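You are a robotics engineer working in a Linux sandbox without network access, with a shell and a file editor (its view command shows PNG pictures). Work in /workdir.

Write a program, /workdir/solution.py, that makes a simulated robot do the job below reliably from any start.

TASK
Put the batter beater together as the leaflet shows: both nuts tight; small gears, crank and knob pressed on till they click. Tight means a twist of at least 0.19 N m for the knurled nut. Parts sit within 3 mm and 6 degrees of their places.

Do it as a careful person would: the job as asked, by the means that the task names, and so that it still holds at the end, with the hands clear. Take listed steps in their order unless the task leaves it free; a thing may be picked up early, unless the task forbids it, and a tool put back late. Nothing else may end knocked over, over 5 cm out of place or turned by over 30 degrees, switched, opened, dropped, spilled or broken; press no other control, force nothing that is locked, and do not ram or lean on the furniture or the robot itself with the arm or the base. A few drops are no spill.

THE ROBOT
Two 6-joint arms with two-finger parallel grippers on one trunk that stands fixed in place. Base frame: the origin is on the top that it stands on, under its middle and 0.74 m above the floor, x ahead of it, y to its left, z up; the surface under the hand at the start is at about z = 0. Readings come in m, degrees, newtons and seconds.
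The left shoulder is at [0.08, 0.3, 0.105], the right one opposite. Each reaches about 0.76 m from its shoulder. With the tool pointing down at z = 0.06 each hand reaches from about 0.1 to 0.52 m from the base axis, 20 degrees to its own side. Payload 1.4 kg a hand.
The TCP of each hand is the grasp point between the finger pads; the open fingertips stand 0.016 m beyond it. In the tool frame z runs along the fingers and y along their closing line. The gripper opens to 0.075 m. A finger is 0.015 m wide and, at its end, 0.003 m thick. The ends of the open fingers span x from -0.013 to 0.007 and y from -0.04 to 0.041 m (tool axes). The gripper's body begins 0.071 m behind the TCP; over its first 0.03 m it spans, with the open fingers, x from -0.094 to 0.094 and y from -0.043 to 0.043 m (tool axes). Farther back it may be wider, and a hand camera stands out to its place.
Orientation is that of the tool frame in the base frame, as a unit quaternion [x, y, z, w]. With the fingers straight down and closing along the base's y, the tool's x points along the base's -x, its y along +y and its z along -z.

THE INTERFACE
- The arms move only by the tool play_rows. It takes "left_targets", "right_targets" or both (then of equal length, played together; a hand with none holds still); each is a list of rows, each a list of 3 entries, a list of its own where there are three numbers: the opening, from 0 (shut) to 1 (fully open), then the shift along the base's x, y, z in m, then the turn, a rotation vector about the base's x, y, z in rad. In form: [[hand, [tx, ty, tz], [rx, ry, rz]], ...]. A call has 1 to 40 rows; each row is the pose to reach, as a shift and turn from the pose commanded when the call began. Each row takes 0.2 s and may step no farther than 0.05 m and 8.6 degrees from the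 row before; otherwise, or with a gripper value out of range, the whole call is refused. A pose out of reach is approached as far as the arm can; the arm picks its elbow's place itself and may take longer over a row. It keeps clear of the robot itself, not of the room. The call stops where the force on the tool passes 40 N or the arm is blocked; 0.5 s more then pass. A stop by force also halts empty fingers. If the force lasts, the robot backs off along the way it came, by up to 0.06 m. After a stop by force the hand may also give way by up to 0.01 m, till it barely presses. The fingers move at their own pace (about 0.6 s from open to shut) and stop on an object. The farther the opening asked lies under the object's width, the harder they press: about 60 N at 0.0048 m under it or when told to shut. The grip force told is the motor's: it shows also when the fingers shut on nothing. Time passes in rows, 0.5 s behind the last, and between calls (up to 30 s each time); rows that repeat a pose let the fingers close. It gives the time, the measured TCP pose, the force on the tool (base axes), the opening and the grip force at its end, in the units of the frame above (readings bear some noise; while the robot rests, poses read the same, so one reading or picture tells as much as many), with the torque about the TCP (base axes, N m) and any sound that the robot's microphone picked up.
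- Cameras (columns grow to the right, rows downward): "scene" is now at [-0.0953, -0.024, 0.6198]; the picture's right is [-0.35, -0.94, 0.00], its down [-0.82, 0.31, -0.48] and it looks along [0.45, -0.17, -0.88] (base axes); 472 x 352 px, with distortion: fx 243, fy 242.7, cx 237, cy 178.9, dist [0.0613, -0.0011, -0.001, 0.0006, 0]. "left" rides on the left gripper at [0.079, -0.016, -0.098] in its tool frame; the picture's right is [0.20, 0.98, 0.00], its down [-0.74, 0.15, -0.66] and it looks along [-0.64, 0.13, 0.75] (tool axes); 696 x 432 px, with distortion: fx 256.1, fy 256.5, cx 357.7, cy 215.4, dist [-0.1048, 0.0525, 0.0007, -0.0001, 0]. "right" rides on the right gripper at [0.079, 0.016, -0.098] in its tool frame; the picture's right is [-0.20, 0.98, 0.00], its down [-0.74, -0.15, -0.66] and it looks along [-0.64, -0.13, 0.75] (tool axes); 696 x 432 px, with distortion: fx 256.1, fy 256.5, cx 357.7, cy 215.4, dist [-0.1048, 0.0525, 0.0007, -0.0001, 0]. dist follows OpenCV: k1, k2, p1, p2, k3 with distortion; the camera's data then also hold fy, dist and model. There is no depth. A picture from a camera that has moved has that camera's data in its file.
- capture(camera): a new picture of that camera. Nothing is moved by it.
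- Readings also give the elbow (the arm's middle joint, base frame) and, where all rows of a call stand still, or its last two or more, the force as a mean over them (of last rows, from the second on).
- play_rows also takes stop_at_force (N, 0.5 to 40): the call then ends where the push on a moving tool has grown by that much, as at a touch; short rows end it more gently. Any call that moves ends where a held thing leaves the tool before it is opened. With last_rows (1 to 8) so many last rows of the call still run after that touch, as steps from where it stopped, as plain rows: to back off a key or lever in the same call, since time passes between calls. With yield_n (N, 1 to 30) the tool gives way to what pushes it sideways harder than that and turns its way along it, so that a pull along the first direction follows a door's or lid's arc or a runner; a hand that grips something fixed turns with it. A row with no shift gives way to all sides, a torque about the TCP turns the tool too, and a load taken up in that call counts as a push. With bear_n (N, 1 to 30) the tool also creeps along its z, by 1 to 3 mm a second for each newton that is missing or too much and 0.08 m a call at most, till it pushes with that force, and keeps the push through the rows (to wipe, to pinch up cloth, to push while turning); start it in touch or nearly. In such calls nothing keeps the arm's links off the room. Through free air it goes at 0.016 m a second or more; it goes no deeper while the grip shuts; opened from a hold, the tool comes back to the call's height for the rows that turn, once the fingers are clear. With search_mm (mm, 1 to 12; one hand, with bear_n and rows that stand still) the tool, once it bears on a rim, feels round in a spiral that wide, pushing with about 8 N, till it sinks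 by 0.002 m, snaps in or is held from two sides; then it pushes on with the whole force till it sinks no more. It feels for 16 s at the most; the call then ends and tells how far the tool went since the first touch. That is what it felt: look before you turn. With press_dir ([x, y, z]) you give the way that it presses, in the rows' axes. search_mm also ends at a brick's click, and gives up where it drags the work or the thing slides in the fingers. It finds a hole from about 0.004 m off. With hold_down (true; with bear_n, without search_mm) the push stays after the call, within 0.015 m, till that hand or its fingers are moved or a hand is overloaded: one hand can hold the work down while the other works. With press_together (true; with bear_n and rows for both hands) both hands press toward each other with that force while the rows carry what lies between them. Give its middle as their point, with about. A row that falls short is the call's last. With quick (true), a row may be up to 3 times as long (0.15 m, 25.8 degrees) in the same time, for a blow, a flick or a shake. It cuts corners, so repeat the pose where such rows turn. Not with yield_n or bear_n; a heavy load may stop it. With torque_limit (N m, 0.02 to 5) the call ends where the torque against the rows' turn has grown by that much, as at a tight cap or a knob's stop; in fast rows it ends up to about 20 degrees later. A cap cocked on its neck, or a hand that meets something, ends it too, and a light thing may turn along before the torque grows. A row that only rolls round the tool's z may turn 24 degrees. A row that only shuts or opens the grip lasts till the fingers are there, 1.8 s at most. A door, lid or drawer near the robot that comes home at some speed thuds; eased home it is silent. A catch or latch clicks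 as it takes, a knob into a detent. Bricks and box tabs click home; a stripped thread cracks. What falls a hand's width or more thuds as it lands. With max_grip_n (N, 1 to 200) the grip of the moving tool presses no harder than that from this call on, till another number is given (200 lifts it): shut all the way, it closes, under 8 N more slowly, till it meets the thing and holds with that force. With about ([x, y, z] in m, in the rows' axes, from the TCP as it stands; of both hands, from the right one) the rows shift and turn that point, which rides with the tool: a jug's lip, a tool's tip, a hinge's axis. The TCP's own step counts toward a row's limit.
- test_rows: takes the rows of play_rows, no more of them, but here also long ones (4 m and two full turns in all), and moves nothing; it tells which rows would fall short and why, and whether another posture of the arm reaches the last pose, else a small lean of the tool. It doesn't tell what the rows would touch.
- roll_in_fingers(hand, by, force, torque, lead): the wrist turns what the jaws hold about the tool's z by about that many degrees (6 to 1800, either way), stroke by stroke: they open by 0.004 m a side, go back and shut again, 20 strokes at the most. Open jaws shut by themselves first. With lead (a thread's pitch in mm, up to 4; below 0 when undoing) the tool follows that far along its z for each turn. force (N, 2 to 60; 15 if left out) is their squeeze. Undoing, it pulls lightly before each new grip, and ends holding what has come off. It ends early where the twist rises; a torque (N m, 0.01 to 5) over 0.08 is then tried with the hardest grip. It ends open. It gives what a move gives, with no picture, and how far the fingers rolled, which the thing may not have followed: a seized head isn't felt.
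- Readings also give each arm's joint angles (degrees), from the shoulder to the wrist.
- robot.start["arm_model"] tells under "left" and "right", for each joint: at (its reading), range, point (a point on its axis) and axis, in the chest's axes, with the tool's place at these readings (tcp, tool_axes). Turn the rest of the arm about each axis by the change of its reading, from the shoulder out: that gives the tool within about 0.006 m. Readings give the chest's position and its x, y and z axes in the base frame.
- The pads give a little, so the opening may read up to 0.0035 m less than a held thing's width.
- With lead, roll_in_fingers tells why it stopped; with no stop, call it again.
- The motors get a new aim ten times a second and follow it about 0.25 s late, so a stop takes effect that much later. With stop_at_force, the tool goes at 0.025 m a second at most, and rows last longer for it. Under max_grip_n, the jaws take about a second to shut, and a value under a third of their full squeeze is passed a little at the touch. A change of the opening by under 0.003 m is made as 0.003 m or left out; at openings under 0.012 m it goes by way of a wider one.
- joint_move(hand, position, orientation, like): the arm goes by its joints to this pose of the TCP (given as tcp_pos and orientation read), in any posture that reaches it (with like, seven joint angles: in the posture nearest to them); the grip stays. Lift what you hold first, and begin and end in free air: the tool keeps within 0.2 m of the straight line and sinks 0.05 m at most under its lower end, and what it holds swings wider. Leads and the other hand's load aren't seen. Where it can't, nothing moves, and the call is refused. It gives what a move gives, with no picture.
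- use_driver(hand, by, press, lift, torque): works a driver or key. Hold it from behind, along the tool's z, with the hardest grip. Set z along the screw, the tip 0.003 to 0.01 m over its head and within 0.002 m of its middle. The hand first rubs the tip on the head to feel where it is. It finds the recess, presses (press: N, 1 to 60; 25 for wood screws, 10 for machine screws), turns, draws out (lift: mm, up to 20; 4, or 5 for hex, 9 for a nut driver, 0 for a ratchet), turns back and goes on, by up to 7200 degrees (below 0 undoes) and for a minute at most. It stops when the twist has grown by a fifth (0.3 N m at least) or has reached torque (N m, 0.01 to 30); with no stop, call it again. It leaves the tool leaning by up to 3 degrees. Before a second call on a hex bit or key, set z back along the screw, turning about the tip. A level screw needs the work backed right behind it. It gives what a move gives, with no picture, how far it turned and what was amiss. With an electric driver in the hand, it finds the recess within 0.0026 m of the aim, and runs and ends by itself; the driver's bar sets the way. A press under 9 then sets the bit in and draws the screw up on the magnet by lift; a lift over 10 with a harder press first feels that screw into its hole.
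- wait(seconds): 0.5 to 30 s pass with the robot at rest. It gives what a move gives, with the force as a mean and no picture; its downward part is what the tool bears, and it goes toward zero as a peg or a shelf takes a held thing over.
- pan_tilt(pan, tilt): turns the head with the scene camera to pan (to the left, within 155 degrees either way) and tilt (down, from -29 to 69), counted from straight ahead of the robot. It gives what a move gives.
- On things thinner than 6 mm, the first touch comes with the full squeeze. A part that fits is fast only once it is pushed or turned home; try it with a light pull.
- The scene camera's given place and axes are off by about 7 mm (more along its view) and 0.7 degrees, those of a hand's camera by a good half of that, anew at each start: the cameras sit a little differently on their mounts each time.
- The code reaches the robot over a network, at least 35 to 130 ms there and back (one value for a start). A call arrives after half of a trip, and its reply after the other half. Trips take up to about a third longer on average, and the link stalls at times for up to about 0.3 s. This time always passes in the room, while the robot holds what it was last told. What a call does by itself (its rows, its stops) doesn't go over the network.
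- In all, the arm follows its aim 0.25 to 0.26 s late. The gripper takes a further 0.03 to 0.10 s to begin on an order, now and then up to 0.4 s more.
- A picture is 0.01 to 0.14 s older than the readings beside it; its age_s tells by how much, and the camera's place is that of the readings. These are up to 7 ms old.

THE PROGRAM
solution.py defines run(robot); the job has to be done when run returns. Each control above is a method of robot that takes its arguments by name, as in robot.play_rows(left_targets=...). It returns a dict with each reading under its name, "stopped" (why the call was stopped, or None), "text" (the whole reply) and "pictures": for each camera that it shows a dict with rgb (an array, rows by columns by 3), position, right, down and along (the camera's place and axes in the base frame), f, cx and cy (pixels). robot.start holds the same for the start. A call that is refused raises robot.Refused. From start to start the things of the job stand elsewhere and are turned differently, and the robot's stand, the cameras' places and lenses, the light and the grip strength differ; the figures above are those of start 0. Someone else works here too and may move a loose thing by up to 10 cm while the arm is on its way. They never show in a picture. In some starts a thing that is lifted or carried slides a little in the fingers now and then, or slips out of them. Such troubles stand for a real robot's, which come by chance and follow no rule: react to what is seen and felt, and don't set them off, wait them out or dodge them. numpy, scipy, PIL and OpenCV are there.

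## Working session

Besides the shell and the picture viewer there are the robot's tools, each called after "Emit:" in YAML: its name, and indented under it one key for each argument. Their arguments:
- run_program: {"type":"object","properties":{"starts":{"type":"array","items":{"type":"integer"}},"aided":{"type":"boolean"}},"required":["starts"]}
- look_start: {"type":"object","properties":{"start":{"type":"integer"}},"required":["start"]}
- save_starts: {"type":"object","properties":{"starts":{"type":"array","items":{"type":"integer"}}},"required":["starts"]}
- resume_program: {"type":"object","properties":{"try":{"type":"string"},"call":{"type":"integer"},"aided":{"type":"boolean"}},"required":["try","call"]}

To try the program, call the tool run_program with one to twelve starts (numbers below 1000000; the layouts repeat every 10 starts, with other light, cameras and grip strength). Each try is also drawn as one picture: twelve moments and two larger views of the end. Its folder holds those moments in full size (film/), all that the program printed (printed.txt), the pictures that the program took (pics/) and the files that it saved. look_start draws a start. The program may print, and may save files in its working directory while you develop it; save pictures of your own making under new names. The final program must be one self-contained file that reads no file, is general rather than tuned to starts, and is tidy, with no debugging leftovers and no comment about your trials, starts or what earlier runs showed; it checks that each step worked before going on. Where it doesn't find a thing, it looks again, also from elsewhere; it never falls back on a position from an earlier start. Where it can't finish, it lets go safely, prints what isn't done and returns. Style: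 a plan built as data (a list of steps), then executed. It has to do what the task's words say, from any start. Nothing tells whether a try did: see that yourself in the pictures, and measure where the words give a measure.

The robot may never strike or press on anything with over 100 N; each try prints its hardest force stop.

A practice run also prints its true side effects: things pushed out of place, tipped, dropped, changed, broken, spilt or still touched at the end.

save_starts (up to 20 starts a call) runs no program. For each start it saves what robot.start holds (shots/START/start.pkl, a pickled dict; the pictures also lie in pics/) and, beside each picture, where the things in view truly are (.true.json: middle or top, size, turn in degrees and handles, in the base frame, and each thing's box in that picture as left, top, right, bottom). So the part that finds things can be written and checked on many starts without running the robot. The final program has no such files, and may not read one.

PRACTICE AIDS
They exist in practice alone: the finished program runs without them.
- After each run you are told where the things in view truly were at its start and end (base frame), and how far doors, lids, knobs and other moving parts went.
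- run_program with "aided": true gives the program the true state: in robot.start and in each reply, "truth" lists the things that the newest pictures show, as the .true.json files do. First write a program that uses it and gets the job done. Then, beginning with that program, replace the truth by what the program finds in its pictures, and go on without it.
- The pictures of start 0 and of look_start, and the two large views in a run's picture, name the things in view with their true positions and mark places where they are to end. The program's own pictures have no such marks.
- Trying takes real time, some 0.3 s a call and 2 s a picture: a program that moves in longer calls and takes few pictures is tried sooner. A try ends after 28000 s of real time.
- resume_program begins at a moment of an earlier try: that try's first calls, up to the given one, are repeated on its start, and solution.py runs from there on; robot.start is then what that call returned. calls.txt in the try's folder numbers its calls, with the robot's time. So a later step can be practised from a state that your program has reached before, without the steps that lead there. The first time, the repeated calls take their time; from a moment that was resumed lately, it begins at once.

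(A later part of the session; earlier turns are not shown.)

```bash
cd /workdir; cat src/g_room.py src/h_finding.py
```

```text
# ---------------------------------------------------------------- the room, and keeping clear of it

MAST = np.array([(-0.1, 0, z, 0.05) for z in np.arange(0, 0.7, 0.04)])
ARMS_APART = 0.012
PASSING = 0.025
LEVELS = np.array([0, 7.9, 17]) * MM


class Thing:
    """A thing in the room: lying loose, held in a hand, or in its place in the beater."""

    def __init__(self, kind, pose):
        self.kind, self.shape, self.pose = kind, SHAPES[kind], pose
        self.grip = self.base = self.seat = None

    @property
    def middle(self):
        return carry(self.pose, self.shape.middle)

    @property
    def cloud(self):
        return carry(self.pose, self.shape.cloud)

    def squared(self):
        """The pose that stands squarely on the table, the board or the plates' rest, if the thing about does."""
        up = Z * np.sign(self.pose[2, 2])
        pose = shift(self.middle) @ turn(np.cross(self.pose[:3, 2], up)) @ shift(-self.middle) @ self.pose
        pose[:3, :3] = Rotation.align_vectors([up, pose[:3, 0]], [Z, X], [np.inf, 1])[0].as_matrix()
        lowest = min(carry(pose, self.shape.cloud)[:, 2].min(), pose[2, 3])
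        pose[2, 3] += min(LEVELS - lowest, key=abs)
        change = (carry(pose, self.shape.cloud) - self.cloud)[:, 2]
        return pose if np.ptp(change) < 4.5 * MM and abs(change.mean()) < 3.6 * MM else None

    def loosely(self, fit, spread):
        """The thing's frame for a fit: free to slide, and also to tip unless it stands squarely."""
        pose, swing = self.squared(), spread / self.shape.radius
        spreads = [spread] * 3 + [swing] * 3 if pose is None else [spread, spread, 0.2 * MM, 0, 0, swing]
        return [shift(self.middle), fit.loose(spreads), shift(-self.middle) @ (self.pose if pose is None else pose)]

    def overlaps(self, other):
        """Whether two things that were found would fill the same place."""
        if other.grip is not None or "board" in (self.kind, other.kind):
            return False
        smaller, larger = sorted((self, other), key=lambda thing: thing.shape.radius)
        return np.mean(cKDTree(larger.cloud).query(smaller.cloud)[0] < 4 * MM) > 0.3


class Room:
    """What is known to stand on the table. Until it is surveyed, all of its height counts as taken."""

    def __init__(self, rig):
        self.rig, self.things, self.clutter = rig, [], np.zeros((0, 3))
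        self.level, self.far_side, self.rng = 0.175, 0.57, np.random.default_rng(0)

    def first(self, kind):
        return next((thing for thing in self.things if thing.kind == kind), None)

    def lacks(self, kind):
        return LOOKS[kind].count - sum(thing.kind == kind for thing in self.things)

    def floor(self, points):
        """Height of the table or the parts board under some points."""
        heights = np.full(points.shape[:-1], self.level, float)
        board = self.first("board")
        if board:
            inside = np.abs(carry(inv(board.pose), points)[..., :2]) < board.shape.cloud[:, :2].max(axis=0)
            heights[inside.all(axis=-1)] = LEVELS[1]
        return heights

    def resting(self, shape, pose):
        """The pose raised or lowered till the shape touches the floor."""
        points = carry(pose, shape.cloud)
        return shift(0, 0, (self.floor(points) - points[:, 2]).max()) @ pose

    def space(self, arm, without=(), besides=None, alone=False):
        """The free space for an arm, leaving out some things and adding some points."""
        clouds = [thing.cloud for thing in self.things if thing.grip is None and thing not in without]
        clouds += [self.clutter, [(9, 9, 9)]] + ([] if besides is None else [besides])
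        other = self.rig.other(arm)
        return Space(self, arm, np.vstack(clouds), None if alone else bulk(other, other.q))


def bulk(arm, q):
    """Coarse spheres, as rows of middle and radius, round an arm and what it holds."""
    middles, radii, _ = arm_spheres(arm.chain, q, arm.gap)
    spheres = np.c_[middles, radii][(radii > 13 * MM) | (np.arange(len(radii)) % 4 == 0)]
    if arm.load:
        points = carry(arm.chain.tool(q) @ arm.load.grip, arm.load.shape.sparse[::4])
        spheres = np.vstack([spheres, np.c_[points, np.zeros(len(points))]])
    return spheres


class Space:
    """Tells how far an arm stays from everything else, and finds it a way."""

    def __init__(self, room, arm, cloud, other):
        self.room, self.arm, self.tree = room, arm, cKDTree(cloud)
        self.robot = MAST if other is None else np.vstack([MAST, other])

    def margins(self, q, gap, load=None):
        """For each joint vector, the room left above the floor and the room left to all else.

        A load is given as points in the tool's frame.
        """
        if not len(q):
            return np.zeros((2, 0))
        middles, radii, links = arm_spheres(self.arm.chain, q, gap)
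        coarse = (radii > 13 * MM) | (np.arange(len(radii)) % 4 == 0)
        hand, trunk = coarse & (links == 6), links < 2
        folded = np.linalg.norm(middles[:, hand, None] - middles[:, None, trunk], axis=-1) - radii[hand, None] - radii[trunk]
        others = self.robot
        if load is not None:
            middles = np.concatenate([middles, carry(self.arm.chain.tool(q), load)], axis=1)
            radii, links = np.r_[radii, np.zeros(len(load))], np.r_[links, np.full(len(load), 7)]
            coarse = np.r_[coarse, np.arange(len(load)) % 4 == 0]
            foot = np.linalg.norm(middles[:, links == 7, None] - middles[:, None, links == 0], axis=-1) - radii[links == 0]
            folded = np.minimum(folded, foot.min(axis=(1, 2), keepdims=True))
        apart = (cdist(middles[:, coarse].reshape(-1, 3), others[:, :3]) - others[:, 3]).min(axis=1).reshape(len(q), -1)
        nearest = np.minimum(self.tree.query(middles[:, links > 0], distance_upper_bound=0.075)[0],
                             self.room.far_side - middles[:, links > 0, 0]) - radii[links > 0]
        low = middles[:, links > 1, 2] - self.room.floor(middles[:, links > 1]) - radii[links > 1]
        wide = np.min([folded.min(axis=(1, 2)), (apart - radii[coarse]).min(axis=1) - ARMS_APART, nearest.min(axis=1)], axis=0)
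        return np.minimum([low.min(axis=1), wide], 0.035)

    def clearance(self, q, load=None):
        """Room left round the arm for each joint vector; negative also where it is out of reach."""
        result, reached = np.full(len(q), -1.0), slack(q) > 0
        result[reached] = self.margins(q[reached], self.arm.gap, load).min(axis=0)
        return result

    def way(self, goal):
        """Joint vectors that lead from where the arm is to a goal, passing things at a safe distance."""
        arm, rng = self.arm, self.room.rng
        load = carry(arm.load.grip, arm.load.shape.sparse) if arm.load else None
        ends = np.array([arm.q, goal])
        tips, snug = arm.chain.tool(ends)[:, :3, 3], self.clearance(ends, load=load) - 3 * MM

        def spare(q):
            away = cdist(arm.chain.tool(q)[:, :3, 3], tips)
            return self.clearance(q, load=load) - np.minimum((snug + 0.15 * away).min(axis=1), PASSING)

        def passable(start, end):
            count = 3 + int(np.abs(end - start) @ REACHES / 0.015)
            line = np.linspace(start, end, count)[1:-1]
            return all((spare(line[first::4]) >= 0).all() for first in range(min(4, len(line))))

        if passable(*ends):
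            return [goal]
        raised = [q + np.array([0, -back, 0, -tip, 0, 0]) * DEG for q in ends for back in (6, 14, 25, 40) for tip in (0, 25)]
        around = np.array(raised)[rng.integers(len(raised), size=150)]
        blend = rng.random((150, 6)) * (rng.random((150, 6)) < 0.5)
        around += blend * (around[::-1] - around) + rng.standard_normal((150, 6)) * np.array([12, 12, 15, 15, 15, 20]) * DEG
        nodes = np.vstack([raised, around])
        nodes = np.vstack([ends, nodes[spare(nodes) > 3 * MM][:70]])
        costs = cdist(nodes * (REACHES + 0.1), nodes * (REACHES + 0.1)) + 0.03
        costs[0, 1], proven = np.inf, set()
        for _ in range(400):
            lengths, before = dijkstra(costs, indices=0, return_predecessors=True)
            if np.isinf(lengths[1]):
                break
            route = [1]
            while route[0]:
                route.insert(0, before[route[0]])
            for leg in set(zip(route, route[1:])) - proven:
                if not passable(*nodes[list(leg)]):
                    costs[leg] = np.inf
                    break
                proven.add(leg)
            else:
                return list(nodes[route[1:]])
        return None


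# ---------------------------------------------------------------- finding things on the table

CELL = 2 * MM
TABLE = ((0.04, -0.72), (0.68, 0.64))


def table_grid(region, height, cell):
    grid = np.meshgrid(*(np.arange(low, high, cell) for low, high in zip(*region)), [height], indexing="ij")
    return np.stack(grid, axis=-1)[:, :, 0]


def table_features(picture):
    """For each pixel: its colour against the table's, and how near it is to an edge; nothing where the robot is."""
    logs = np.log(cv2.GaussianBlur(picture.rgb.astype(np.float32), (0, 0), 0.7) + 4)
    colours = np.dstack([logs.mean(axis=2), logs[..., 0] - logs[..., 1], logs[..., 2] - logs[..., 1]])
    softer = np.log(np.exp(logs) + 8)
    slope = np.sqrt(sum(cv2.Scharr(softer, -1, dx, 1 - dx) ** 2 for dx in (0, 1)).sum(axis=2)) / 32
    features = np.dstack([colours, cv2.GaussianBlur(np.clip((slope - 0.02) / 0.06, 0, 1), (0, 0), 1.5)])
    features[picture.covered(picture.blockers, 8)] = np.nan
    pixels = picture.project(table_grid(((0.08, -0.65), (0.6, 0.5)), 0, 0.008).reshape(-1, 3))
    seen = sample(features, pixels[picture.shows(pixels)])[:, :3]
    seen = seen[(np.abs(seen[:, 1:] - [-0.11, 0.03]) < 0.13).all(axis=1)]
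    if len(seen) < 100:
        return np.full_like(features, np.nan)
    table = np.median(seen, axis=0)
    for _ in range(5):
        table = np.average(seen, axis=0, weights=np.exp(-0.5 * np.sum(((seen - table) / [0.4, 0.03, 0.03]) ** 2, axis=1)))
    return features - np.float32([*table, 0])


def likeness(colours, colour):
    """From 0 to 1: how much these colours are like the given one."""
    spread = 0.045 + 0.25 * np.linalg.norm(colour[1:]) + 0.3 * (colour[0] < -1)
    return np.exp(-0.5 * np.sum(((colours[..., :3] - colour) / [0.4, spread, spread]) ** 2, axis=-1))


def presence(features, look):
    """From 0 to 1: how much these features speak for a thing with that look."""
    coloured = 0 if look.colour is None else likeness(features, look.colour)
    metallic = np.exp(-np.maximum(np.abs(features[..., 1:3] - [0.15, -0.12]).max(axis=-1) - 0.25, 0) / 0.15)
    glint = np.maximum(features[..., 3], np.clip((features[..., 0] - 0.1) / 0.2, 0, 1) * (features[..., 1] > 0.04))
    return np.float32(np.maximum(coloured, look.shiny * metallic * glint))


def opened(image, width):
    """An image without its bright patches that are less than so many cells wide."""
    return cv2.morphologyEx(np.float32(image), cv2.MORPH_OPEN, cv2.getStructuringElement(cv2.MORPH_ELLIPSE, (width, width)))


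def bulky(bare):
    """The cells of a view from above that belong to something much larger than a small part."""
    return ndimage.binary_dilation(opened(ndimage.binary_closing(bare < 0.5, iterations=2), 27), iterations=2)


def footprint(points):
    """Filters that average over a patch shaped like these points from above, and over a border round it."""
    reach = int(np.abs(points[:, :2]).max() / CELL) + 9
    patch = np.zeros((2 * reach + 1,) * 2, bool)
    patch[tuple((points[:, :2] / CELL).round().astype(int).T + reach)] = True
    patch = ndimage.binary_closing(patch, np.ones((3, 3)))
    gap = ndimage.distance_transform_edt(~patch)
    border = (gap > 2) & (gap < 8)
    return np.float32(patch / patch.sum()), np.float32(border / border.sum())


class Search:
    """Looks for things in a set of pictures whose poses are known."""

    def __init__(self, room, pictures, region=TABLE):
        self.room, self.pictures, self.region = room, pictures, region
        self.top_views = {}
        for picture in pictures:
            if picture.features is None:
                picture.features = table_features(picture)

    def features_at(self, points):
        """What most pictures show at some points of the room."""
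        stack = np.full((len(self.pictures),) + points.shape[:-1] + (4,), np.nan, np.float32)
        for layer, picture in zip(stack, self.pictures):
            pixels, sight = picture.project(points), picture.pose[:3, 3] - points
            seen = picture.shows(pixels) & (sight[..., 2] > 0.33 * np.linalg.norm(sight, axis=-1))
            layer[seen] = sample(picture.features, pixels[seen])
        count = np.isfinite(stack).sum(axis=0)
        stack.sort(axis=0)
        return np.nan_to_num(np.take_along_axis(stack, (count * [0.49, 0.49, 0.49, 0.3]).astype(int)[None], 0)[0]) * (count > 1)

    def top_view(self, height):
        if height not in self.top_views:
            self.top_views[height] = self.features_at(table_grid(self.region, height, CELL))
        return self.top_views[height]

    def bareness(self, features, points):
        """From 0 to 1: how much features seen at some points look like the bare table or board."""
        table = likeness(features * np.float32([0.5, 1, 1, 1]), np.zeros(3))
        return np.maximum(table, likeness(features, LOOKS["board"].colour) * (self.room.floor(points) > 0))

    def hints(self, kind, limit):
        """Places where the view from above suggests a kind of thing: some rough poses for each."""
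        look, shape = LOOKS[kind], SHAPES[kind]
        grid, view = table_grid(self.region, look.seen_at, CELL), self.top_view(look.seen_at)
        signs = view[..., 3].copy() if kind == "pot" else presence(np.dstack([view[..., :3], opened(view[..., 3], 7)]), look)
        bare = self.bareness(view, grid)
        if kind in SMALL:
            signs[bulky(bare)] = 0
        for thing in self.room.things:
            if thing.kind != "board" and thing.grip is None:
                low = thing.cloud[thing.cloud[:, 2] < look.seen_at + 0.03, :2]
                taken = cKDTree(low).query(grid[..., :2], distance_upper_bound=5 * MM)[0] < 1
                signs[taken], bare[taken] = 0, 0.7
        against = np.float32(0.5 * signs + (0.4 if kind in SMALL else 0.2) * (1 - bare) + 0.4 * signs * (kind == "pot"))
        answers = []
        for rest in look.rests:
            count = 48 if kind in LARGE else 1 if shape.is_round and abs(rest[2, 2]) > 0.99 else 24
            poses = turns(2, np.arange(count) * 2 * np.pi / count) @ rest @ shift(-shape.middle)
            answers.append((poses, np.array([
                cv2.filter2D(signs, -1, patch, borderType=cv2.BORDER_CONSTANT) - cv2.filter2D(against, -1, border)
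                for patch, border in (footprint(carry(pose, shape.cloud)) for pose in poses)])))
        best = np.max([strengths.max(axis=0) for _, strengths in answers], axis=0)
        for _ in range(limit):
            if best.max() < 0.1:
                return
            apart = np.linalg.norm(grid - grid.reshape(-1, 3)[best.argmax()], axis=-1)
            near, guesses = apart < np.clip(0.35 * shape.radius, 0.008, 0.016), []
            for poses, strengths in answers:
                chosen = np.argsort(-strengths[:, near].max(axis=1))[:1 if kind in LARGE else 3]
                for k in np.union1d(chosen, (chosen + len(poses) // 2) % len(poses)):
                    guesses.append(shift(grid[near][strengths[k, near].argmax()] * [1, 1, 0]) @ poses[k])
            yield guesses
            best[apart < max(0.6 * shape.radius, 0.02)] = 0

    def best_views(self, point, count=8):
        """The pictures that show a point from nearest."""
        clear = [picture for picture in self.pictures if picture.shows(picture.project(point), 10)
                 and not hidden(picture.pose[:3, 3], point[None], picture.blockers)[0]]
        return sorted(clear, key=lambda picture: np.linalg.norm(picture.pose[:3, 3] - point))[:count]

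    def trial(self, kind, pose, pictures, spread):
        """A fit of one thing that may move about its middle by the spreads given."""
        fit, middle = Fit(), carry(pose, SHAPES[kind].middle)
        for picture in pictures:
            fit.view(picture, [picture.pose])
        fit.thing(SHAPES[kind], [shift(middle), fit.loose(spread), shift(-middle) @ pose])
        for thing in self.room.things:
            if thing.kind in ("pot", "stand") and thing.grip is None:
                fit.thing(thing.shape, [thing.pose])
        return fit

    def examine(self, kind, poses):
        """Fits a thing's outline from each of some rough poses; gives the best one's merit and pose."""
        look, shape = LOOKS[kind], SHAPES[kind]
        lever = max(shape.radius, 0.02)
        spread = [4 * MM, 4 * MM, 2 * MM, 2 * MM / lever, 2 * MM / lever, 4 * MM / lever]
        if kind in SMALL and np.ptp(self.room.floor(carry(poses[0], shape.cloud))) > 0:
            poses, spread[3:5] = poses[:1] + poses, [4.5 * MM / lever] * 2
        if not self.room.things:
            spread = [4 * MM, 4 * MM, 5 * MM, 1 * DEG, 1 * DEG, 2 * DEG]
        pictures = self.best_views(carry(poses[0], shape.middle) * [1, 1, 0] + look.seen_at * Z)
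        if len(pictures) < 2:
            return 0.0, poses[0]
        fits = [self.trial(kind, shift(perch * Z) @ self.room.resting(shape, pose), pictures, spread)
                for pose in poses for perch in look.perches]
        scores = [fit.seek([0], np.arange(6), self.room.rng, 1500 if number < 2 else 600) for number, fit in enumerate(fits)]
        results = []
        for fit in (fits[k] for k in np.argsort(scores)[-3:]):
            fit = self.trial(kind, fit.pose(fit.things[0][1]), pictures, 1.5 * np.array(spread))
            fit.refine([0], (3, 2, 1.5))
            support, mass = fit.support(0)
            results.append((support * mass / (mass + 25), fit.pose(fit.things[0][1])))
        support, pose = max(results, key=lambda result: result[0])
        present = presence(self.features_at(carry(pose, shape.sparse)), look).mean()
        return support / look.outline * min(0.5 + present, 1), pose

    def find(self, kinds):
        """Adds the things of these kinds that the room still lacks, the clearest first."""
        found = []
        for kind in filter(self.room.lacks, kinds):
            clear = []
            for poses in self.hints(kind, 24 if LOOKS[kind].shiny else 5):
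                merit, pose = self.examine(kind, poses)
                thing = Thing(kind, pose)
                found.append((merit, thing))
                if merit > 0.95 and not any(map(thing.overlaps, clear)):
                    clear.append(thing)
                if len(clear) == self.room.lacks(kind):
                    break
        self.log = found
        for merit, thing in sorted(found, key=lambda entry: -entry[0]):
            if merit > 0.55 and self.room.lacks(thing.kind) and not any(map(thing.overlaps, self.room.things)):
                self.room.things.append(thing)

    def clutter(self, landmarks):
        """Points on all that stands on the table besides the things that were found."""
        grid, view = table_grid(self.region, 12 * MM, CELL), self.top_view(12 * MM)
        taken = (bulky(self.bareness(view, grid)) & (self.room.floor(grid) == 0))[::3, ::3]
        feet, brown = grid[::3, ::3][taken] * [1, 1, 0], likeness(view, LOOKS["board"].colour)[::3, ::3][taken] > 0.4
        apart = cKDTree(np.vstack([thing.cloud[:, :2] for thing in self.room.things])).query(feet[:, :2])[0]
        sheet = leaflet_plane(landmarks)
        rise = (feet[:, 0] - sheet[0] - sheet[1] * feet[:, 1]) / sheet[2]
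        slopes = [feet + height * Z + (height - rise)[:, None] * sheet[2] * X for height in np.arange(0, 0.28, 0.007)]
        leaflets = np.vstack([slope[(rise > 0.05) & (rise < 0.08)] for slope in slopes] + [(feet + rise[:, None] * Z)[(rise > 0) & (apart > 0.045)]])
        columns = feet[(apart > 0.03) & (rise < -0.02), None] + np.arange(0.02, 0.11, 0.01)[:, None] * Z
        free = np.zeros(columns.shape[:2])
        for picture in self.pictures:
            bare = np.maximum(likeness(picture.features * np.float32([0.5, 1, 1, 1]), np.zeros(3)),
                              likeness(picture.features, LOOKS["board"].colour))
            free += sample(opened(bare > 0.5, 5), picture.project(columns)) > 0.5
        return thinned(np.vstack([feet[brown & (rise < 0)] + LEVELS[1] * Z, leaflets, columns[free < 2]]), 6 * MM)


def leaflet_plane(landmarks):
    """The leaning leaflets' face as a, b and c in x = a + b y + c z."""
    high = landmarks[(landmarks[:, 2] > 0.03) & (landmarks[:, 0] > 0.45)]
    if len(high) < 30:
        return np.array([9, 0, 1])
    terms, weights = np.c_[np.ones(len(high)), high[:, 1:]], np.ones(len(high))
    for spread in np.geomspace(0.03, 0.002, 8):
        plane = np.linalg.lstsq(terms * weights[:, None], high[:, 0] * weights, rcond=None)[0]
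        weights = 1 / (1 + ((terms @ plane - high[:, 0]) / spread) ** 2)
    return plane
```

```bash
cd /workdir; cat src/i_planning.py src/j_looking.py
```

```text
# ---------------------------------------------------------------- choosing grasps

ABOVE = 0.045
HOVER = 5 * MM
FIRMEST = 36.0
AWKWARD = 5.0


class Pinch:
    """A place where the fingers may take a part, in mm and degrees.

    bearing and roll turn the closing line from the part's y; span is the widest that the fingers pass as they leave;
    depths tell how far their tips go beyond the place; cost is how much worse than the part's best pinch it is.
    """

    def __init__(self, point, width, depths, bearing=0, roll=0, span=0, cost=0.0):
        self.frame = shift(np.array(point) * MM) @ turns(2, bearing * DEG) @ turns(0, roll * DEG)
        self.width, self.span = width * MM, max(span, width) * MM
        self.depths, self.cost = np.array(depths) * MM, cost


class Grasp:
    """One way of holding a part: the tool's pose in the part's frame, and the middle of the touch in the tool's."""

    def __init__(self, pinch, flip, pitch, depth):
        self.width, self.span, self.pitch = pinch.width, pinch.span, pitch
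        self.touch = np.array([np.interp(depth, [0, 0.008, 0.012], [0.0005, -0.0029, -0.0046]), Gripper.MIDDLE[1], 0.016 - depth])
        self.pose = pinch.frame @ turns(2, flip) @ turns(1, np.pi - pitch) @ shift(-self.touch)
        self.cost = pinch.cost + 0.1 * (pinch.depths.max() - depth) / MM + 0.4 * pitch ** 2


class Part:
    """How a kind of part is handled: its weight, the turns that leave it looking the same, and its pinches."""

    def __init__(self, kind, weight, copies, *pinches, reversible=False):
        self.shape, self.weight, self.pinches = SHAPES[kind], weight, pinches
        self.turns = turns(2, np.arange(copies) * 2 * np.pi / copies)
        if reversible:
            self.turns = np.vstack([self.turns, self.turns @ shift(self.shape.height * Z) @ turns(1, np.pi)])

    def grasps(self):
        """The grasps in which nothing but the fingers' faces meets the part."""
        skin, grasps = cKDTree(self.shape.cloud), []
        for pinch in self.pinches:
            spheres = gripper(pinch.width + 5 * MM).spheres
            margin = spheres[:, 3] + np.interp(-spheres[:, 2], [-0.012, 0.06], [0, 5 * MM])
            for flip in (0,) if self.shape.is_round else (0, np.pi):
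                for pitch, depth in itertools.product(np.arange(-140, 141, 10) * DEG, pinch.depths):
                    grasp = Grasp(pinch, flip, pitch, depth)
                    if (skin.query(carry(grasp.pose, spheres[:, :3]))[0] > margin).all():
                        grasps.append(grasp)
        return grasps

    def tools(self, pose):
        """The tool's poses for each look-alike turn of the part and each grasp."""
        return pose @ self.turns[:, None] @ np.array([grasp.pose for grasp in self.grasps])


def rim_pinch(bearing):
    return Pinch((-66.3 * np.sin(bearing * DEG), 66.3 * np.cos(bearing * DEG), 72), 2, (11,), bearing, span=8, cost=abs(bearing) / 60)


ROUND = 24
PARTS = {kind: Part(kind, *details, reversible=kind == "sleeve") for kind, details in {
    "pot": (2.0, 2, *map(rim_pinch, (-35, -20, 0, 20, 35))),
    "beater": (0.3, ROUND, Pinch((0, 0, 83), 11.7, (4, 8)), Pinch((0, 0, 104), 5.8, (3, 7), cost=0.6),
               Pinch((0, 0, 30), 42, (12,), cost=4.0)),
    "bridge": (1.0, 2, *(Pinch((x, 0, 4), 44, (2, 4, 7), cost=x / 30) for x in (0, 20, 45))),
    "small gear": (0.1, ROUND, Pinch((0, 0, 14), 14.8, (2, 3.5, 5))),
    "drive gear": (0.5, ROUND, Pinch((0, 0, 25), 17.8, (4, 7, 11))),
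    "sleeve": (0.05, ROUND, Pinch((0, 0, 12), 15.2, (4, 7))),
    "cover": (1.0, 2, *(Pinch((x, 0, 3.7), 50, (2, 4, 7), cost=x / 30) for x in (0, 20, 45))),
    "nut": (0.3, ROUND, Pinch((0, 0, 6.8), 24.3, (3, 5))),
    "crank": (0.5, 1, Pinch((0, 0, 7), 21.4, (4, 7)), Pinch((22, 0, 6), 14, (4, 7), cost=0.3),
              Pinch((58, 0, 22), 5.8, (4, 7), 90, cost=1.0), *(Pinch((28, 0, 5.5), 11.1, (4,), roll=roll) for roll in (90, -90))),
    "knob": (0.1, ROUND, Pinch((0, 0, 29), 25.4, (4, 8), cost=0.4), Pinch((0, 0, 12), 17.6, (4, 7), span=25.4)),
}.items()}


def station_costs(space, part, pose, rise, leaving):
    """How awkward it is to have a part at a pose and so far above it, for each look-alike turn and each grasp."""
    tools, chain = part.tools(pose), space.arm.chain
    costs = np.full(tools.shape[:2], np.inf)
    usable = (np.abs(tools[..., 2, 1]) < 0.55) & (slack(chain.solve(tools)) > 1.5 * DEG)
    if not usable.any():
        return costs
    low, high = chain.solve(tools[usable]), chain.reach(shift(rise * Z) @ tools[usable])
    leaning = angle_between(chain.tool(high)[:, :3, 2], tools[usable][:, :3, 2])
    found = (1.2 * np.exp(-np.minimum(slack(low), slack(high)) / (6 * DEG)) + leaning / (3 * DEG)
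             + 0.3 * (low[:, 4] / (60 * DEG)) ** 2 + 0.15 * (low[:, 5] / (90 * DEG)) ** 2)
    found[slack(high) <= 0] = np.inf
    gaps = np.array([grasp.span if leaving else grasp.width for grasp in part.grasps])[np.nonzero(usable)[1]] + 6 * MM
    for q, gap in itertools.product((low, high), np.unique(gaps)):
        some = np.isfinite(found) & (gaps == gap)
        under, beside = space.margins(q[some], gap)
        found[some] += np.where(np.minimum(under, beside) > -1.2 * MM, 2.5 * np.exp(-beside / (4 * MM)) + np.exp(-under / (1.5 * MM)), np.inf)
    costs[usable] = found
    return costs


def pressing_costs(arm, part, pose):
    """How badly each look-alike turn and grasp suits a firm push along the part's axis: by the strain on the wrist."""
    q = arm.chain.solve(part.tools(pose))
    frames = arm.chain.frames(q)
    levers = [np.cross(frames[..., joint, :3, axis], pose[:3, 3] - frames[..., joint, :3, 3])[..., 2] for joint, axis in enumerate(JOINT_AXES)]
    strain = -FIRMEST * np.stack(levers, axis=-1) / STIFFNESS
    return np.nan_to_num(np.linalg.norm(strain[..., 3:], axis=-1) / (25 * DEG)) + 3 * (slack(q + strain) < 0)


def strokes(costs):
    """For each turn and grasp of a round part: the cost and the angle of the best clockwise stroke that starts there."""
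    worst = np.maximum.accumulate([np.roll(costs, steps, axis=0) for steps in range(15)])
    totals = worst + 20 / (np.arange(15) + 1)[:, None, None]
    return totals.min(axis=0) - 2, totals.argmin(axis=0) * 2 * np.pi / ROUND


class Carry:
    """A way to take a part from where it lies to a pose: the arm, the grasp and the look-alike turns at both ends."""

    def __init__(self, arm, part, start_costs, end, end_costs):
        totals = start_costs.min(axis=0) + end_costs.min(axis=0) + [grasp.cost for grasp in part.grasps]
        best = totals.argmin()
        self.arm, self.grasp, self.cost, self.end, self.last = arm, part.grasps[best], totals[best], end, True
        self.start_turn, self.end_turn = (part.turns[costs[:, best].argmin()] for costs in (start_costs, end_costs))


def stopovers(room, thing):
    """Poses in which a thing could rest on the bare table, with room round it and within easy reach of both arms."""
    grid = table_grid(((0.12, -0.3), (0.46, 0.4)), 0, 0.015).reshape(-1, 3)
    others = np.vstack([other.cloud for other in room.things if other is not thing] + [room.clutter])
    others, shape = cKDTree(others[:, :2]), thing.shape
    merit = np.minimum(others.query(grid[:, :2])[0], 0.075)
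    merit -= 0.12 * np.linalg.norm(grid - room.first("stand").middle * [1, 0.5, 0], axis=1)
    for _ in range(3):
        spot = grid[merit.argmax()]
        merit[np.linalg.norm(grid - spot, axis=1) < 0.09] = -np.inf
        for rest in LOOKS[thing.kind].rests:
            count = 1 if shape.is_round and rest[2, 2] > 0.99 else 0 if rest[2, 2] < -0.99 else 7
            for swing in turns(2, np.arange(count) * 2 * np.pi / 7):
                pose = room.resting(shape, shift(spot) @ swing @ rest @ shift(-shape.middle))
                if others.query(carry(pose, shape.sparse)[:, :2])[0].min() > 0.012:
                    yield pose


def plan_carry(room, thing, seat, travel, fastening):
    """The best way to take a thing to its seat, or else to a stopover from where that is easier."""
    part, arms = PARTS[thing.kind], list(room.rig.arms.values())
    spaces = {arm: room.space(arm, [thing], alone=True) for arm in arms}
    picks = {arm: station_costs(spaces[arm], part, thing.pose, ABOVE, False) for arm in arms}
    seats = {arm: station_costs(spaces[arm], part, seat, travel + HOVER, True) for arm in arms}
    if fastening == "press":
        seats = {arm: seats[arm] + 0.3 * pressing_costs(arm, part, seat) for arm in arms}
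    if fastening == "screw":
        seats = {arm: strokes(seats[arm])[0] for arm in arms}
    best = min((Carry(arm, part, picks[arm], seat, seats[arm]) for arm in arms), key=lambda way: way.cost)
    for pose in stopovers(room, thing) if best.cost > AWKWARD else ():
        stops = {arm: station_costs(spaces[arm], part, pose, ABOVE, False) for arm in arms}
        way = min((Carry(arm, part, picks[arm], pose, stops[arm]) for arm in arms), key=lambda way: way.cost)
        way.cost = 1 + 0.6 * way.cost + min(Carry(arm, part, stops[arm], seat, seats[arm]).cost for arm in arms)
        if way.cost < best.cost:
            best, way.last = way, False
    return best


def viewpoints(space, points, solids, eyes, distances):
    """Joint vectors, best first, from which an arm's camera sees some points, across the sight of other eyes."""
    arm, rng, middle, count = space.arm, space.room.rng, points.mean(axis=0), 8000
    distance, height = rng.uniform(*distances, count), rng.uniform(12, 70, count) * DEG
    cameras = turns(2, rng.uniform(-np.pi, np.pi, count)) @ turns(1, np.pi / 2 + height)
    sights = cameras[:, :3, 2].copy()
    cameras = (cameras @ turns(2, rng.uniform(-np.pi, np.pi, count)) @ turns(0, rng.uniform(-30, 5, count) * DEG)
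               @ turns(1, rng.uniform(-38, 38, count) * DEG))
    cameras[:, :3, 3] = middle - distance[:, None] * sights
    q = arm.chain.solve(cameras @ inv(arm.chain.mount))
    q, cameras, sights, distance = (values[slack(q) > 6 * DEG] for values in (q, cameras, sights, distance))
    merit = -0.25 * np.abs(q - arm.q) @ REACHES - distance / distances[0] + 0.8 * sights[:, 2]
    for eye in eyes:
        merit -= 1.5 * (unit(sights[:, :2]) @ unit((middle - eye)[:2])) ** 2
    merit += 3 * arm.lens.shows(arm.lens.pixels(carry(inv(cameras), points)), 25).mean(axis=1)
    order = np.argsort(-merit)[:700]
    order = order[space.clearance(q[order]) > 14 * MM][:120]
    for k in order:
        fingers = moved_solids(gripper(arm.gap).solids, cameras[k] @ inv(arm.chain.mount))
        merit[k] -= 4 * hidden(cameras[k, :3, 3], points, np.concatenate([solids, fingers])).mean()
    return q[order[np.argsort(-merit[order])]]


# ---------------------------------------------------------------- looking closely

class Glance(Fit):
    """Fresh pictures from the hands' cameras, fitted to a few things of which the place is about known."""

    def __init__(self, rig, pictures, focus):
        super().__init__()
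        self.rig, self.focus = rig, cKDTree(focus)
        self.tools, self.unknowns, self.frames, self.numbers = {}, {}, {}, {}
        for picture in pictures:
            chain, first = rig.chains[picture.camera], len(self.x)
            errors = [[self.loose(3 * play, joint)] for joint, play in enumerate(PLAY)]
            tool = arm_frame(chain, picture.joints[picture.camera], errors) + [self.loose([0.7 * MM] * 3 + [0.1 * DEG] * 3)]
            self.tools[picture.camera], self.unknowns[picture] = tool, np.arange(first, len(self.x))
            self.view(picture, tool + [chain.mount])

    def attention(self, points):
        return 0.15 + 1 / (1 + (self.focus.query(points)[0] / 0.035) ** 2)

    def add(self, thing, frame, about, spread):
        """Adds a thing whose frame may move by some spreads about a pose in it."""
        factor = self.loose(spread)
        self.frames[thing], self.unknowns[thing] = frame + [about, factor, inv(about)], factor[1]
        self.numbers[thing] = self.thing(thing.shape, self.frames[thing])

    def add_built(self, built):
        """Adds the beater as far as it is built, and sets each picture right by it."""
        stand = built[0]
        self.add(stand, [stand.pose], np.eye(4), [1.5 * MM, 1.5 * MM, 0.3 * MM, 0.1 * DEG, 0.1 * DEG, 0.7 * DEG])
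        for thing in built[1:]:
            tilt = min(0.6 * MM / thing.shape.radius, 1.2 * DEG)
            swing = 0 if thing.shape.is_round else 4 * DEG if thing.kind == "crank" else tilt
            self.add(thing, self.frames[thing.base] + [thing.seat], np.eye(4), [0.4 * MM] * 3 + [tilt, tilt, swing])
        views, rng = self.views, np.random.default_rng(0)
        for view in views:
            self.views = [view]
            self.seek([self.numbers[thing] for thing in built], self.unknowns[view[0]], rng, width=1.5)
        self.views = views
        self.refine(None, (3,))

    def add_held(self, arm, doubt):
        """Adds what an arm holds; it can slide and turn mainly between the fingers' faces."""
        thing, grasp = arm.load, arm.grasp
        swing = doubt * min(1.2 * MM / thing.shape.radius + 1 * DEG, 4 * DEG)
        self.add(thing, self.tools[arm.hand] + [thing.grip], inv(thing.grip) @ shift(grasp.touch),
                 [doubt * MM, 0.4 * MM, doubt * MM, swing / 2, swing, swing / 2])

    def add_lying(self, thing, doubt):
        """Adds a thing that lies about where it was seen before."""
        lever = max(thing.shape.radius, 0.015)
        swing = 0 if thing.shape.is_round and abs(thing.pose[2, 2]) > 0.99 else doubt / lever
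        self.add(thing, [thing.pose], inv(thing.pose) @ shift(thing.middle), [doubt, doubt, 0.5 * MM] + [0.5 * MM / lever] * 2 + [swing])

    def locate(self, thing):
        """Fits everything, this thing with a wider search; tells how clearly it shows, with 1 as usual."""
        self.seek([self.numbers[thing]], self.unknowns[thing], np.random.default_rng(0))
        self.refine(None, (3, 2, 1.5))
        return self.clearness(thing)

    def clearness(self, thing):
        support, mass = self.support(self.numbers[thing])
        return support * mass / (mass + 8) / LOOKS[thing.kind].outline

    def where(self, thing, arm=None):
        """A thing's pose; with an arm, as that arm has to take it in order to meet the thing."""
        pose = self.pose(self.frames[thing])
        return pose if arm is None else arm.tool @ inv(self.pose(self.tools[arm.hand])) @ pose
```

```bash
cd /workdir; cat src/k_job.py src/l_plan.py dev/harness.py dev/ex7.py dev/build.sh
```

```text
# ---------------------------------------------------------------- doing the job

PARKED = (-60, -35, 105, 75, 0, 0)
SURVEY = ((45, 31, 60, 80, 57, -108), (72, -40, 129, 83, 54, -99), (41, 6, 77, 76, 2, -107), (-51, -18, 97, 74, 20, -81),
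          (61, 3, 66, 83, -5, 95), (4, -22, 126, 17, -59, 107), (-50, 35, 55, 66, -51, 108), (-28, 14, 78, 85, -60, 76),
          (-62, 0, 100, 71, -48, 101), (-67, -23, 106, 84, -19, 111))
SHOULDER = np.eye(6)[1]


class Lost(Trouble):
    """A thing is not where it was thought to be."""

    def __init__(self, thing):
        super().__init__(f"the {thing.kind} is not where it was")
        self.thing = thing


class Job:
    """Carries out the steps of a plan."""

    def __init__(self, robot):
        self.rig = Rig(robot)
        self.room = Room(self.rig)
        self.built = {}

    # ---- moving

    def go(self, arm, *goals):
        """Takes an arm to the first of some joint vectors to which there is a way."""
        space = self.room.space(arm)
        for goal in goals:
            path = space.way(goal)
            if path is not None:
                return arm.move(path)
        raise Trouble(f"the {arm.hand} arm finds no way")

    def park(self, arm):
        if np.abs(arm.q - arm.mirrored(PARKED)).max() > 5 * DEG:
            self.go(arm, arm.mirrored(PARKED))

    # ---- finding things

    def survey(self):
        """Looks round with all cameras, calibrates the arms and finds the things."""
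        rig, room, pictures = self.rig, self.room, []
        for arm in rig.arms.values():
            arm.move([arm.q - 28 * DEG * SHOULDER])
        for arm in rig.arms.values():
            self.park(arm)
        for arm in rig.arms.values():
            for degrees in SURVEY:
                path = room.space(arm).way(arm.mirrored(degrees))
                if path is not None:
                    arm.move(path)
                    pictures.append(rig.capture(arm.hand))
            self.park(arm)
        for pan, tilt in ((-28, 58), (28, 58), (0, 55)):
            rig.call("pan_tilt", pan=pan, tilt=tilt)
            pictures.append(rig.capture("scene"))
        room.level, room.far_side = 0, 0.72
        calibration = Calibration(rig.chains, pictures)
        calibration.by_landmarks()
        Search(room, pictures).find(["stand"])
        if room.lacks("stand"):
            raise Trouble("the stand was not found")
        self.built["stand"] = room.first("stand")
        calibration.level_by(self.built["stand"])
        for kinds in (LARGE, SMALL, SMALL):
            if any(map(room.lacks, kinds)):
                Search(room, pictures).find(kinds)
                calibration.by_things(room.things)
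        room.clutter = Search(room, pictures).clutter(calibration.landmarks.points([picture.pose for picture in pictures]))

    def watch(self, arm, step, seat):
        """Brings the other arm's camera to where it sees a part meet its pins."""
        watcher, thing = self.rig.other(arm), arm.load
        ring = carry(turns(2, np.arange(8) * np.pi / 4), 0.009 * X)
        tips = carry(shift(step.travel * Z) @ seat, step.holes)
        points = (tips[:, None, None] + ring[:, None] + np.array([-0.009, 0.002])[:, None] * Z).reshape(-1, 3)
        held = carry(arm.tool @ thing.grip, thing.shape.sparse)
        solids = [moved_solids(other.shape.solids, other.pose) for other in self.built.values()]
        solids += [moved_solids(gripper(arm.gap).solids, arm.tool), moved_solids(thing.shape.solids, arm.tool @ thing.grip)]
        space = self.room.space(watcher, besides=held)
        sweep = arm.chain.reach(np.array([shift(rise * Z) @ seat @ inv(thing.grip) for rise in (0, step.travel + 0.03)]))
        space.robot = np.vstack([space.robot] + [bulk(arm, q) for q in sweep if slack(q) > 0])
        near = 0.09 + 0.6 * np.ptp(tips, axis=0).max()
        views = viewpoints(space, points, np.concatenate(solids), [(arm.tool @ arm.chain.mount)[:3, 3]], (near, near + 0.14))
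        self.go(watcher, *views[:6])

    def glance(self, focus):
        """Both hands' pictures of the beater as far as it is built."""
        glance = Glance(self.rig, [self.rig.capture(hand) for hand in HANDS], focus)
        glance.add_built(list(self.built.values()))
        return glance

    def sight(self, arm, step, seat):
        """Looks at a held part and its pins; gives its seat as the arm has to take it."""
        thing, base = arm.load, self.built[step.on]
        glance = self.glance(carry(arm.tool @ thing.grip, step.holes))
        glance.add_held(arm, 1.5)
        if glance.locate(thing) < 0.45:
            raise Lost(thing)
        thing.grip = inv(arm.tool) @ glance.where(thing, arm)
        seat = glance.where(base, arm) @ inv(base.pose) @ seat
        for other in self.built.values():
            other.pose = glance.where(other)
        return seat

    # ---- handling parts

    def take(self, arm, thing, grasp, rise):
        """Goes over a thing, looks at it and shuts the fingers on it."""
        space = self.room.space(arm, [thing], alone=True)
        q = arm.chain.solve(thing.pose @ grasp.pose)[None]
        gaps = grasp.width + np.array([14, 11, 8, 6]) * MM
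        spare = np.array([space.margins(q, gap)[1, 0] for gap in gaps])
        arm.set_gap(min(gaps[spare >= min(spare[-1], 4 * MM) - 0.5 * MM][0], WIDEST))
        self.go(arm, arm.chain.reach(shift(rise * Z) @ thing.pose @ grasp.pose))
        glance = Glance(self.rig, [self.rig.capture(arm.hand)], carry(thing.pose @ grasp.pose, [grasp.touch]))
        glance.add_lying(thing, 3 * MM)
        if glance.locate(thing) < 0.55:
            raise Lost(thing)
        thing.pose, pose = glance.where(thing), glance.where(thing, arm)
        arm.line(shift(4 * MM * Z) @ pose @ grasp.pose)
        arm.settle(shift(3 * MM * Z) @ pose @ grasp.pose, grasp.touch, 0.03, 1.0 * MM)
        arm.line(pose @ grasp.pose, free=False)
        grip = inv(arm.tool) @ pose
        arm.set_gap(0)
        if arm.gap < 0.6 * grasp.width - 3 * MM:
            arm.set_gap(grasp.span + 8 * MM)
            arm.line(shift(rise * Z) @ arm.tool)
            raise Lost(thing)
        thing.grip = shift((grasp.touch - carry(grip @ grasp.pose, grasp.touch)) * Y) @ grip
        arm.load, arm.grasp = thing, grasp

    def lift(self, arm, rise):
        """Lifts what an arm has taken, and looks how it lies in the fingers."""
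        thing = arm.load
        arm.line(shift(rise * Z) @ arm.tool)
        glance = Glance(self.rig, [self.rig.capture(arm.hand)], carry(arm.tool, [arm.grasp.touch]))
        glance.add_held(arm, 2)
        if glance.locate(thing) < 0.45:
            raise Lost(thing)
        thing.grip = inv(arm.tool) @ glance.where(thing, arm)

    def let_go(self, arm, rise):
        """Takes the strain off an arm, opens its fingers and lifts it clear."""
        thing, pose = arm.load, arm.tool @ arm.load.grip
        arm.play([arm.q + arm.droop(arm.q)])
        arm.load, thing.grip, thing.pose = None, None, pose
        arm.set_gap(max(arm.grasp.span, arm.gap) + 9 * MM)
        arm.line(shift(rise * Z) @ arm.tool)

    def put_down(self, arm, pose):
        thing = arm.load
        self.go(arm, arm.chain.reach(shift(ABOVE * Z) @ pose @ inv(thing.grip)))
        arm.line(shift(4 * MM * Z) @ pose @ inv(thing.grip))
        arm.line(shift(-1.5 * MM * Z) @ pose @ inv(thing.grip), 3 * MM, free=False)
        self.let_go(arm, ABOVE)
        thing.pose = pose

    def height(self, arm, step, seat):
        """How far a held part's holes are above where they belong."""
        return np.max((carry(arm.tool @ arm.load.grip, step.holes) - carry(seat, step.holes))[:, 2])

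    def align(self, arm, step, seat, tolerance):
        """Hovers so that the shoulder alone can bring a part onto its pins; gives the shoulder's turn per length."""
        point = carry(arm.load.grip, step.holes.mean(axis=0))
        q = arm.chain.reach(shift((step.travel - 1 * MM) * Z) @ seat @ inv(arm.load.grip))
        frames = arm.chain.frames(q)
        sink = -SHOULDER / jacobian(frames, carry(frames[6], point))[2, 1]
        lever = 0.015 + 0.6 * np.ptp(step.holes[:, 0]) / 2
        arm.settle(arm.chain.tool(q - HOVER * sink), point, lever, tolerance)
        return sink

    def set_on(self, arm, step, seat):
        """Threads a held part onto its pins and lowers it till it rests."""
        thing = arm.load
        hover = shift((step.travel + 2 * HOVER) * Z) @ seat @ inv(thing.grip)
        self.go(arm, arm.chain.reach(hover))
        self.watch(arm, step, seat)
        for tolerance in (0.8 * MM, 0.4 * MM):
            local = self.sight(arm, step, self.built[step.on].pose @ self.offset)
            sink = self.align(arm, step, local, tolerance)
        arm.move([arm.q + (HOVER + 3 * MM) * sink], free=False)
        if step.fastening != "screw":
            arm.line(shift(-3 * MM * Z) @ local @ inv(thing.grip), 5 * MM, free=False)
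        return local


# ---------------------------------------------------------------- the plan

class Step:
    """One part to put on, in mm: what carries it, where its seat is on that, and how far it slides along its pins.

    holes are the points of the part that meet the pins' tips first.
    """

    def __init__(self, name, kind, on, at, travel, holes=((0, 0, 0),), fastening=None):
        self.name, self.kind, self.on, self.fastening = name, kind, on, fastening
        self.seat, self.travel, self.holes = shift(np.array(at) * MM), travel * MM, np.array(holes) * MM


PLAN = [
    Step("pot", "pot", "stand", (0, 0, 14.5), 82.1, [(*at, 67.7) for at in POSTS]),
    Step("first beater", "beater", "pot", (*SHAFTS[0], 3), 56),
    Step("second beater", "beater", "pot", (*SHAFTS[1], 3), 56),
    Step("bridge", "bridge", "stand", (0, 0, 111.7), 52.6, [(*at, 0) for at in POSTS]),
    Step("first small gear", "small gear", "first beater", (0, 0, 102.5), 11.2, fastening="press"),
    Step("second small gear", "small gear", "second beater", (0, 0, 102.5), 11.2, fastening="press"),
    Step("drive gear", "drive gear", "bridge", (0, 0, 8), 14.5),
    Step("first sleeve", "sleeve", "stand", (*POSTS[0], 119.7), 44.6),
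    Step("second sleeve", "sleeve", "stand", (*POSTS[1], 119.7), 44.6),
    Step("cover", "cover", "stand", (0, 0, 140.5), 23.8, [(*at, 0) for at in POSTS]),
    Step("first nut", "nut", "stand", (*POSTS[0], 147.9), 16.4, fastening="screw"),
    Step("second nut", "nut", "stand", (*POSTS[1], 147.9), 16.4, fastening="screw"),
    Step("crank", "crank", "drive gear", (0, 0, 35.8), 9.2, fastening="press"),
    Step("knob", "knob", "crank", (*CRANK_PIN, 11.1), 18.7, fastening="press"),
]


# ================================================================ DEV HARNESS
import os, pickle, time, sys, traceback
np.set_printoptions(precision=2, suppress=True, linewidth=200)
LOG = open('log.txt', 'w', buffering=1)
class Dev:
    calls = 0; t = 0; truth = {}; n = 0; t0 = time.time(); rec = []; tag = ''
def say(*a): print(f'[{Dev.calls} t{Dev.t:.0f} r{time.time()-Dev.t0:.0f}]', *a, file=LOG)
def mm(v): return np.round(np.asarray(v) * 1e3, 1)
def dev6(P): return f'{mm(P[:3,3])} {np.round(rotation_of(P)/DEG,1)}'
_call = Rig.call
def call(self, control, **a):
    Dev.calls += 1
    r = _call(self, control, **a)
    Dev.t = r.get('time_s', Dev.t)
    if r.get('truth'): Dev.truth = r['truth']
    if control != 'capture':
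        odd = [l for l in r['text'].splitlines() if not l.startswith(('left_', 'right_', 'left joints allow', 'right joints allow', 'time_s', 'chest', 'head'))]
        odd = ' / '.join(odd)
        if odd != getattr(Dev, 'odd', ''): say('TEXT', control, odd[:600])
        Dev.odd = odd
    return r
Rig.call = call
_play = Arm.play
def play(self, path, pace=1.0, **o):
    q0, a0, b = self.motors, self.aim, self.droop(self.q)
    try: return _play(self, path, pace, **o)
    finally: Dev.rec.append((Dev.calls, self.hand, q0, a0, np.array(path), b, self.motors, self.gap, self.load and self.load.kind))
Arm.play = play
_settle = Arm.settle
def settle(self, pose, point, lever, tol):
    c = Dev.calls; e0 = carry(pose, point) - carry(self.tool, point)
    _settle(self, pose, point, lever, tol)
    say(f'  settle {Dev.calls-c}x from {mm(e0)} to {mm(carry(pose, point) - carry(self.tool, point))} {np.round(rotation_of(pose @ inv(self.tool))/DEG,1)} bias {self.bias/DEG}')
Arm.settle = settle
def overlay(fit, picture, points, size=420):
    views = fit.views; fit.views = [v for v in views if v[0] is picture]
    tr = list(fit.trace(range(len(fit.things)))); fit.views = views
    px = picture.project(points); c = (px.min(0) + px.max(0)) / 2; h = max(np.ptp(px, axis=0).max() / 2 + 30, 55); h = min(h, 350)
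    s = size / (2 * h); x0, y0 = c - h
    i = cv2.warpAffine(np.ascontiguousarray(picture.rgb[..., ::-1]), np.array([[s, 0, -x0 * s], [0, s, -y0 * s]]), (size, size), flags=cv2.INTER_CUBIC)
    i = (255 * (i / 255.) ** .8).astype(np.uint8)
    for t in tr:
        for p, r in zip(t['pixels'], t['rows']):
            cv2.circle(i, tuple(int(v) for v in (p - [x0, y0]) * s * 16), 12, (0, 255, 0) if t['thing'] == len(fit.things) - 1 else (255, 0, 255), -1, cv2.LINE_AA, 4)
    return np.ascontiguousarray(i[::-1, ::-1])
_locate = Glance.locate
def locate(self, thing):
    t0 = time.process_time(); c = _locate(self, thing); Dev.n += 1
    pts = np.vstack([carry(self.where(thing), thing.shape.sparse), self.focus.data])
    ims = [overlay(self, p, pts) for p, _ in self.views]
    name = f'g{Dev.calls:04d}_{thing.kind.replace(" ", "")}'
    im = np.hstack(ims); cv2.putText(im, f'{name} {c:.2f}', (3, 14), 0, .5, (0, 255, 255), 1); cv2.imwrite(name + '.jpg', im)
    k = [f for f in self.frames[thing] if isinstance(f, tuple)][-1]; m = self.motion(k)
    cams = ' '.join(f"{p.camera[0]}{mm(self.pose(f)[:3,3] - (self.rig.chains[p.camera].tool(p.joints[p.camera]) @ self.rig.chains[p.camera].mount)[:3,3])}" for p, f in self.views)
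    others = ' '.join(f'{t.kind[:3]}{self.clearness(t):.2f}' for t in self.numbers if t is not thing)
    say(f'  glance {thing.kind} {c:.2f} moved {mm(m[:3])} {np.round(m[3:]/DEG,1)} cams {cams} | {others}')
    return c
Glance.locate = locate
class _P(pickle.Pickler):
    def persistent_id(self, o):
        if o is Dev.robot: return ('robot', 0)
        if isinstance(o, Shape): return ('shape', next(k for k, v in SHAPES.items() if v is o))
        if isinstance(o, Step): return ('step', o.name)
        if isinstance(o, type) and o.__module__ == Shape.__module__: return ('class', o.__name__)
class _U(pickle.Unpickler):
    def persistent_load(self, p):
        return Dev.robot if p[0] == 'robot' else SHAPES[p[1]] if p[0] == 'shape' else globals()[p[1]] if p[0] == 'class' else next(s for s in PLAN if s.name == p[1])
def save(job, tag=''):
    with open(f's{Dev.calls:04d}.pkl', 'wb') as f: _P(f).dump((job, Dev.calls))
    pickle.dump(Dev.rec, open('rec.pkl', 'wb')); say('SAVED', tag)
def start(robot, path=None):
    Dev.robot = robot
    if path is None: return Job(robot)
    job, Dev.calls = _U(open(path, 'rb')).load(); return job
def truths(kind=None):
    return ' '.join(f"{t['name'].split()[-1]}{mm(t['centre']).astype(int).tolist()}y{t.get('yaw')}t{t.get('tilt')}" for t in Dev.truth if 'centre' in t and t['centre'][2] > .045 and (kind is None or kind.split()[-1] in t['name']))
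def place(job, step):
    room, rig = job.room, job.rig
    thing = next(t for t in room.things if t.kind == step.kind and t.base is None)
    base = job.built[step.on]
    way = plan_carry(room, thing, base.pose @ step.seat, step.travel, step.fastening)
    arm = way.arm; say('STEP', step.name, arm.hand, f'{way.cost:.1f} p{way.grasp.pitch/DEG:.0f}')
    job.park(rig.other(arm))
    thing.pose = thing.pose @ way.start_turn
    job.take(arm, thing, way.grasp, ABOVE); say('gap', mm(arm.gap))
    job.lift(arm, ABOVE)
    job.offset = step.seat @ way.end_turn
    local = job.set_on(arm, step, base.pose @ job.offset)
    say('height', mm(job.height(arm, step, local)), dev6(inv(local) @ arm.tool @ thing.grip))
    local = job.sight(arm, step, base.pose @ job.offset)
    say('seen height', mm(job.height(arm, step, local)), dev6(inv(local) @ arm.tool @ thing.grip))
    job.let_go(arm, ABOVE)
    g = job.glance(carry(base.pose @ job.offset, step.holes))
    g.add(thing, g.frames[base] + [job.offset], np.eye(4), [1.5*MM]*2+[3*MM]+[2*DEG]*3); g.locate(thing)
    thing.base, thing.seat, thing.pose = base, job.offset, g.where(thing); job.built[step.name] = thing
    say('TRUTH', truths())
def run(robot):
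    job = start(robot)
    try:
        job.survey(); save(job, 'survey'); say('lacks', [k for k in LOOKS if job.room.lacks(k)])
        for step in PLAN[:4]:
            place(job, step); save(job, step.name)
    except Exception:
        say(traceback.format_exc()); save(job); print('failed')
#!/bin/bash
# build.sh [extra dev files...] -> solution.py
cd /workdir; cat src/*.py "$@" > solution.py; python3 -m py_compile solution.py
```

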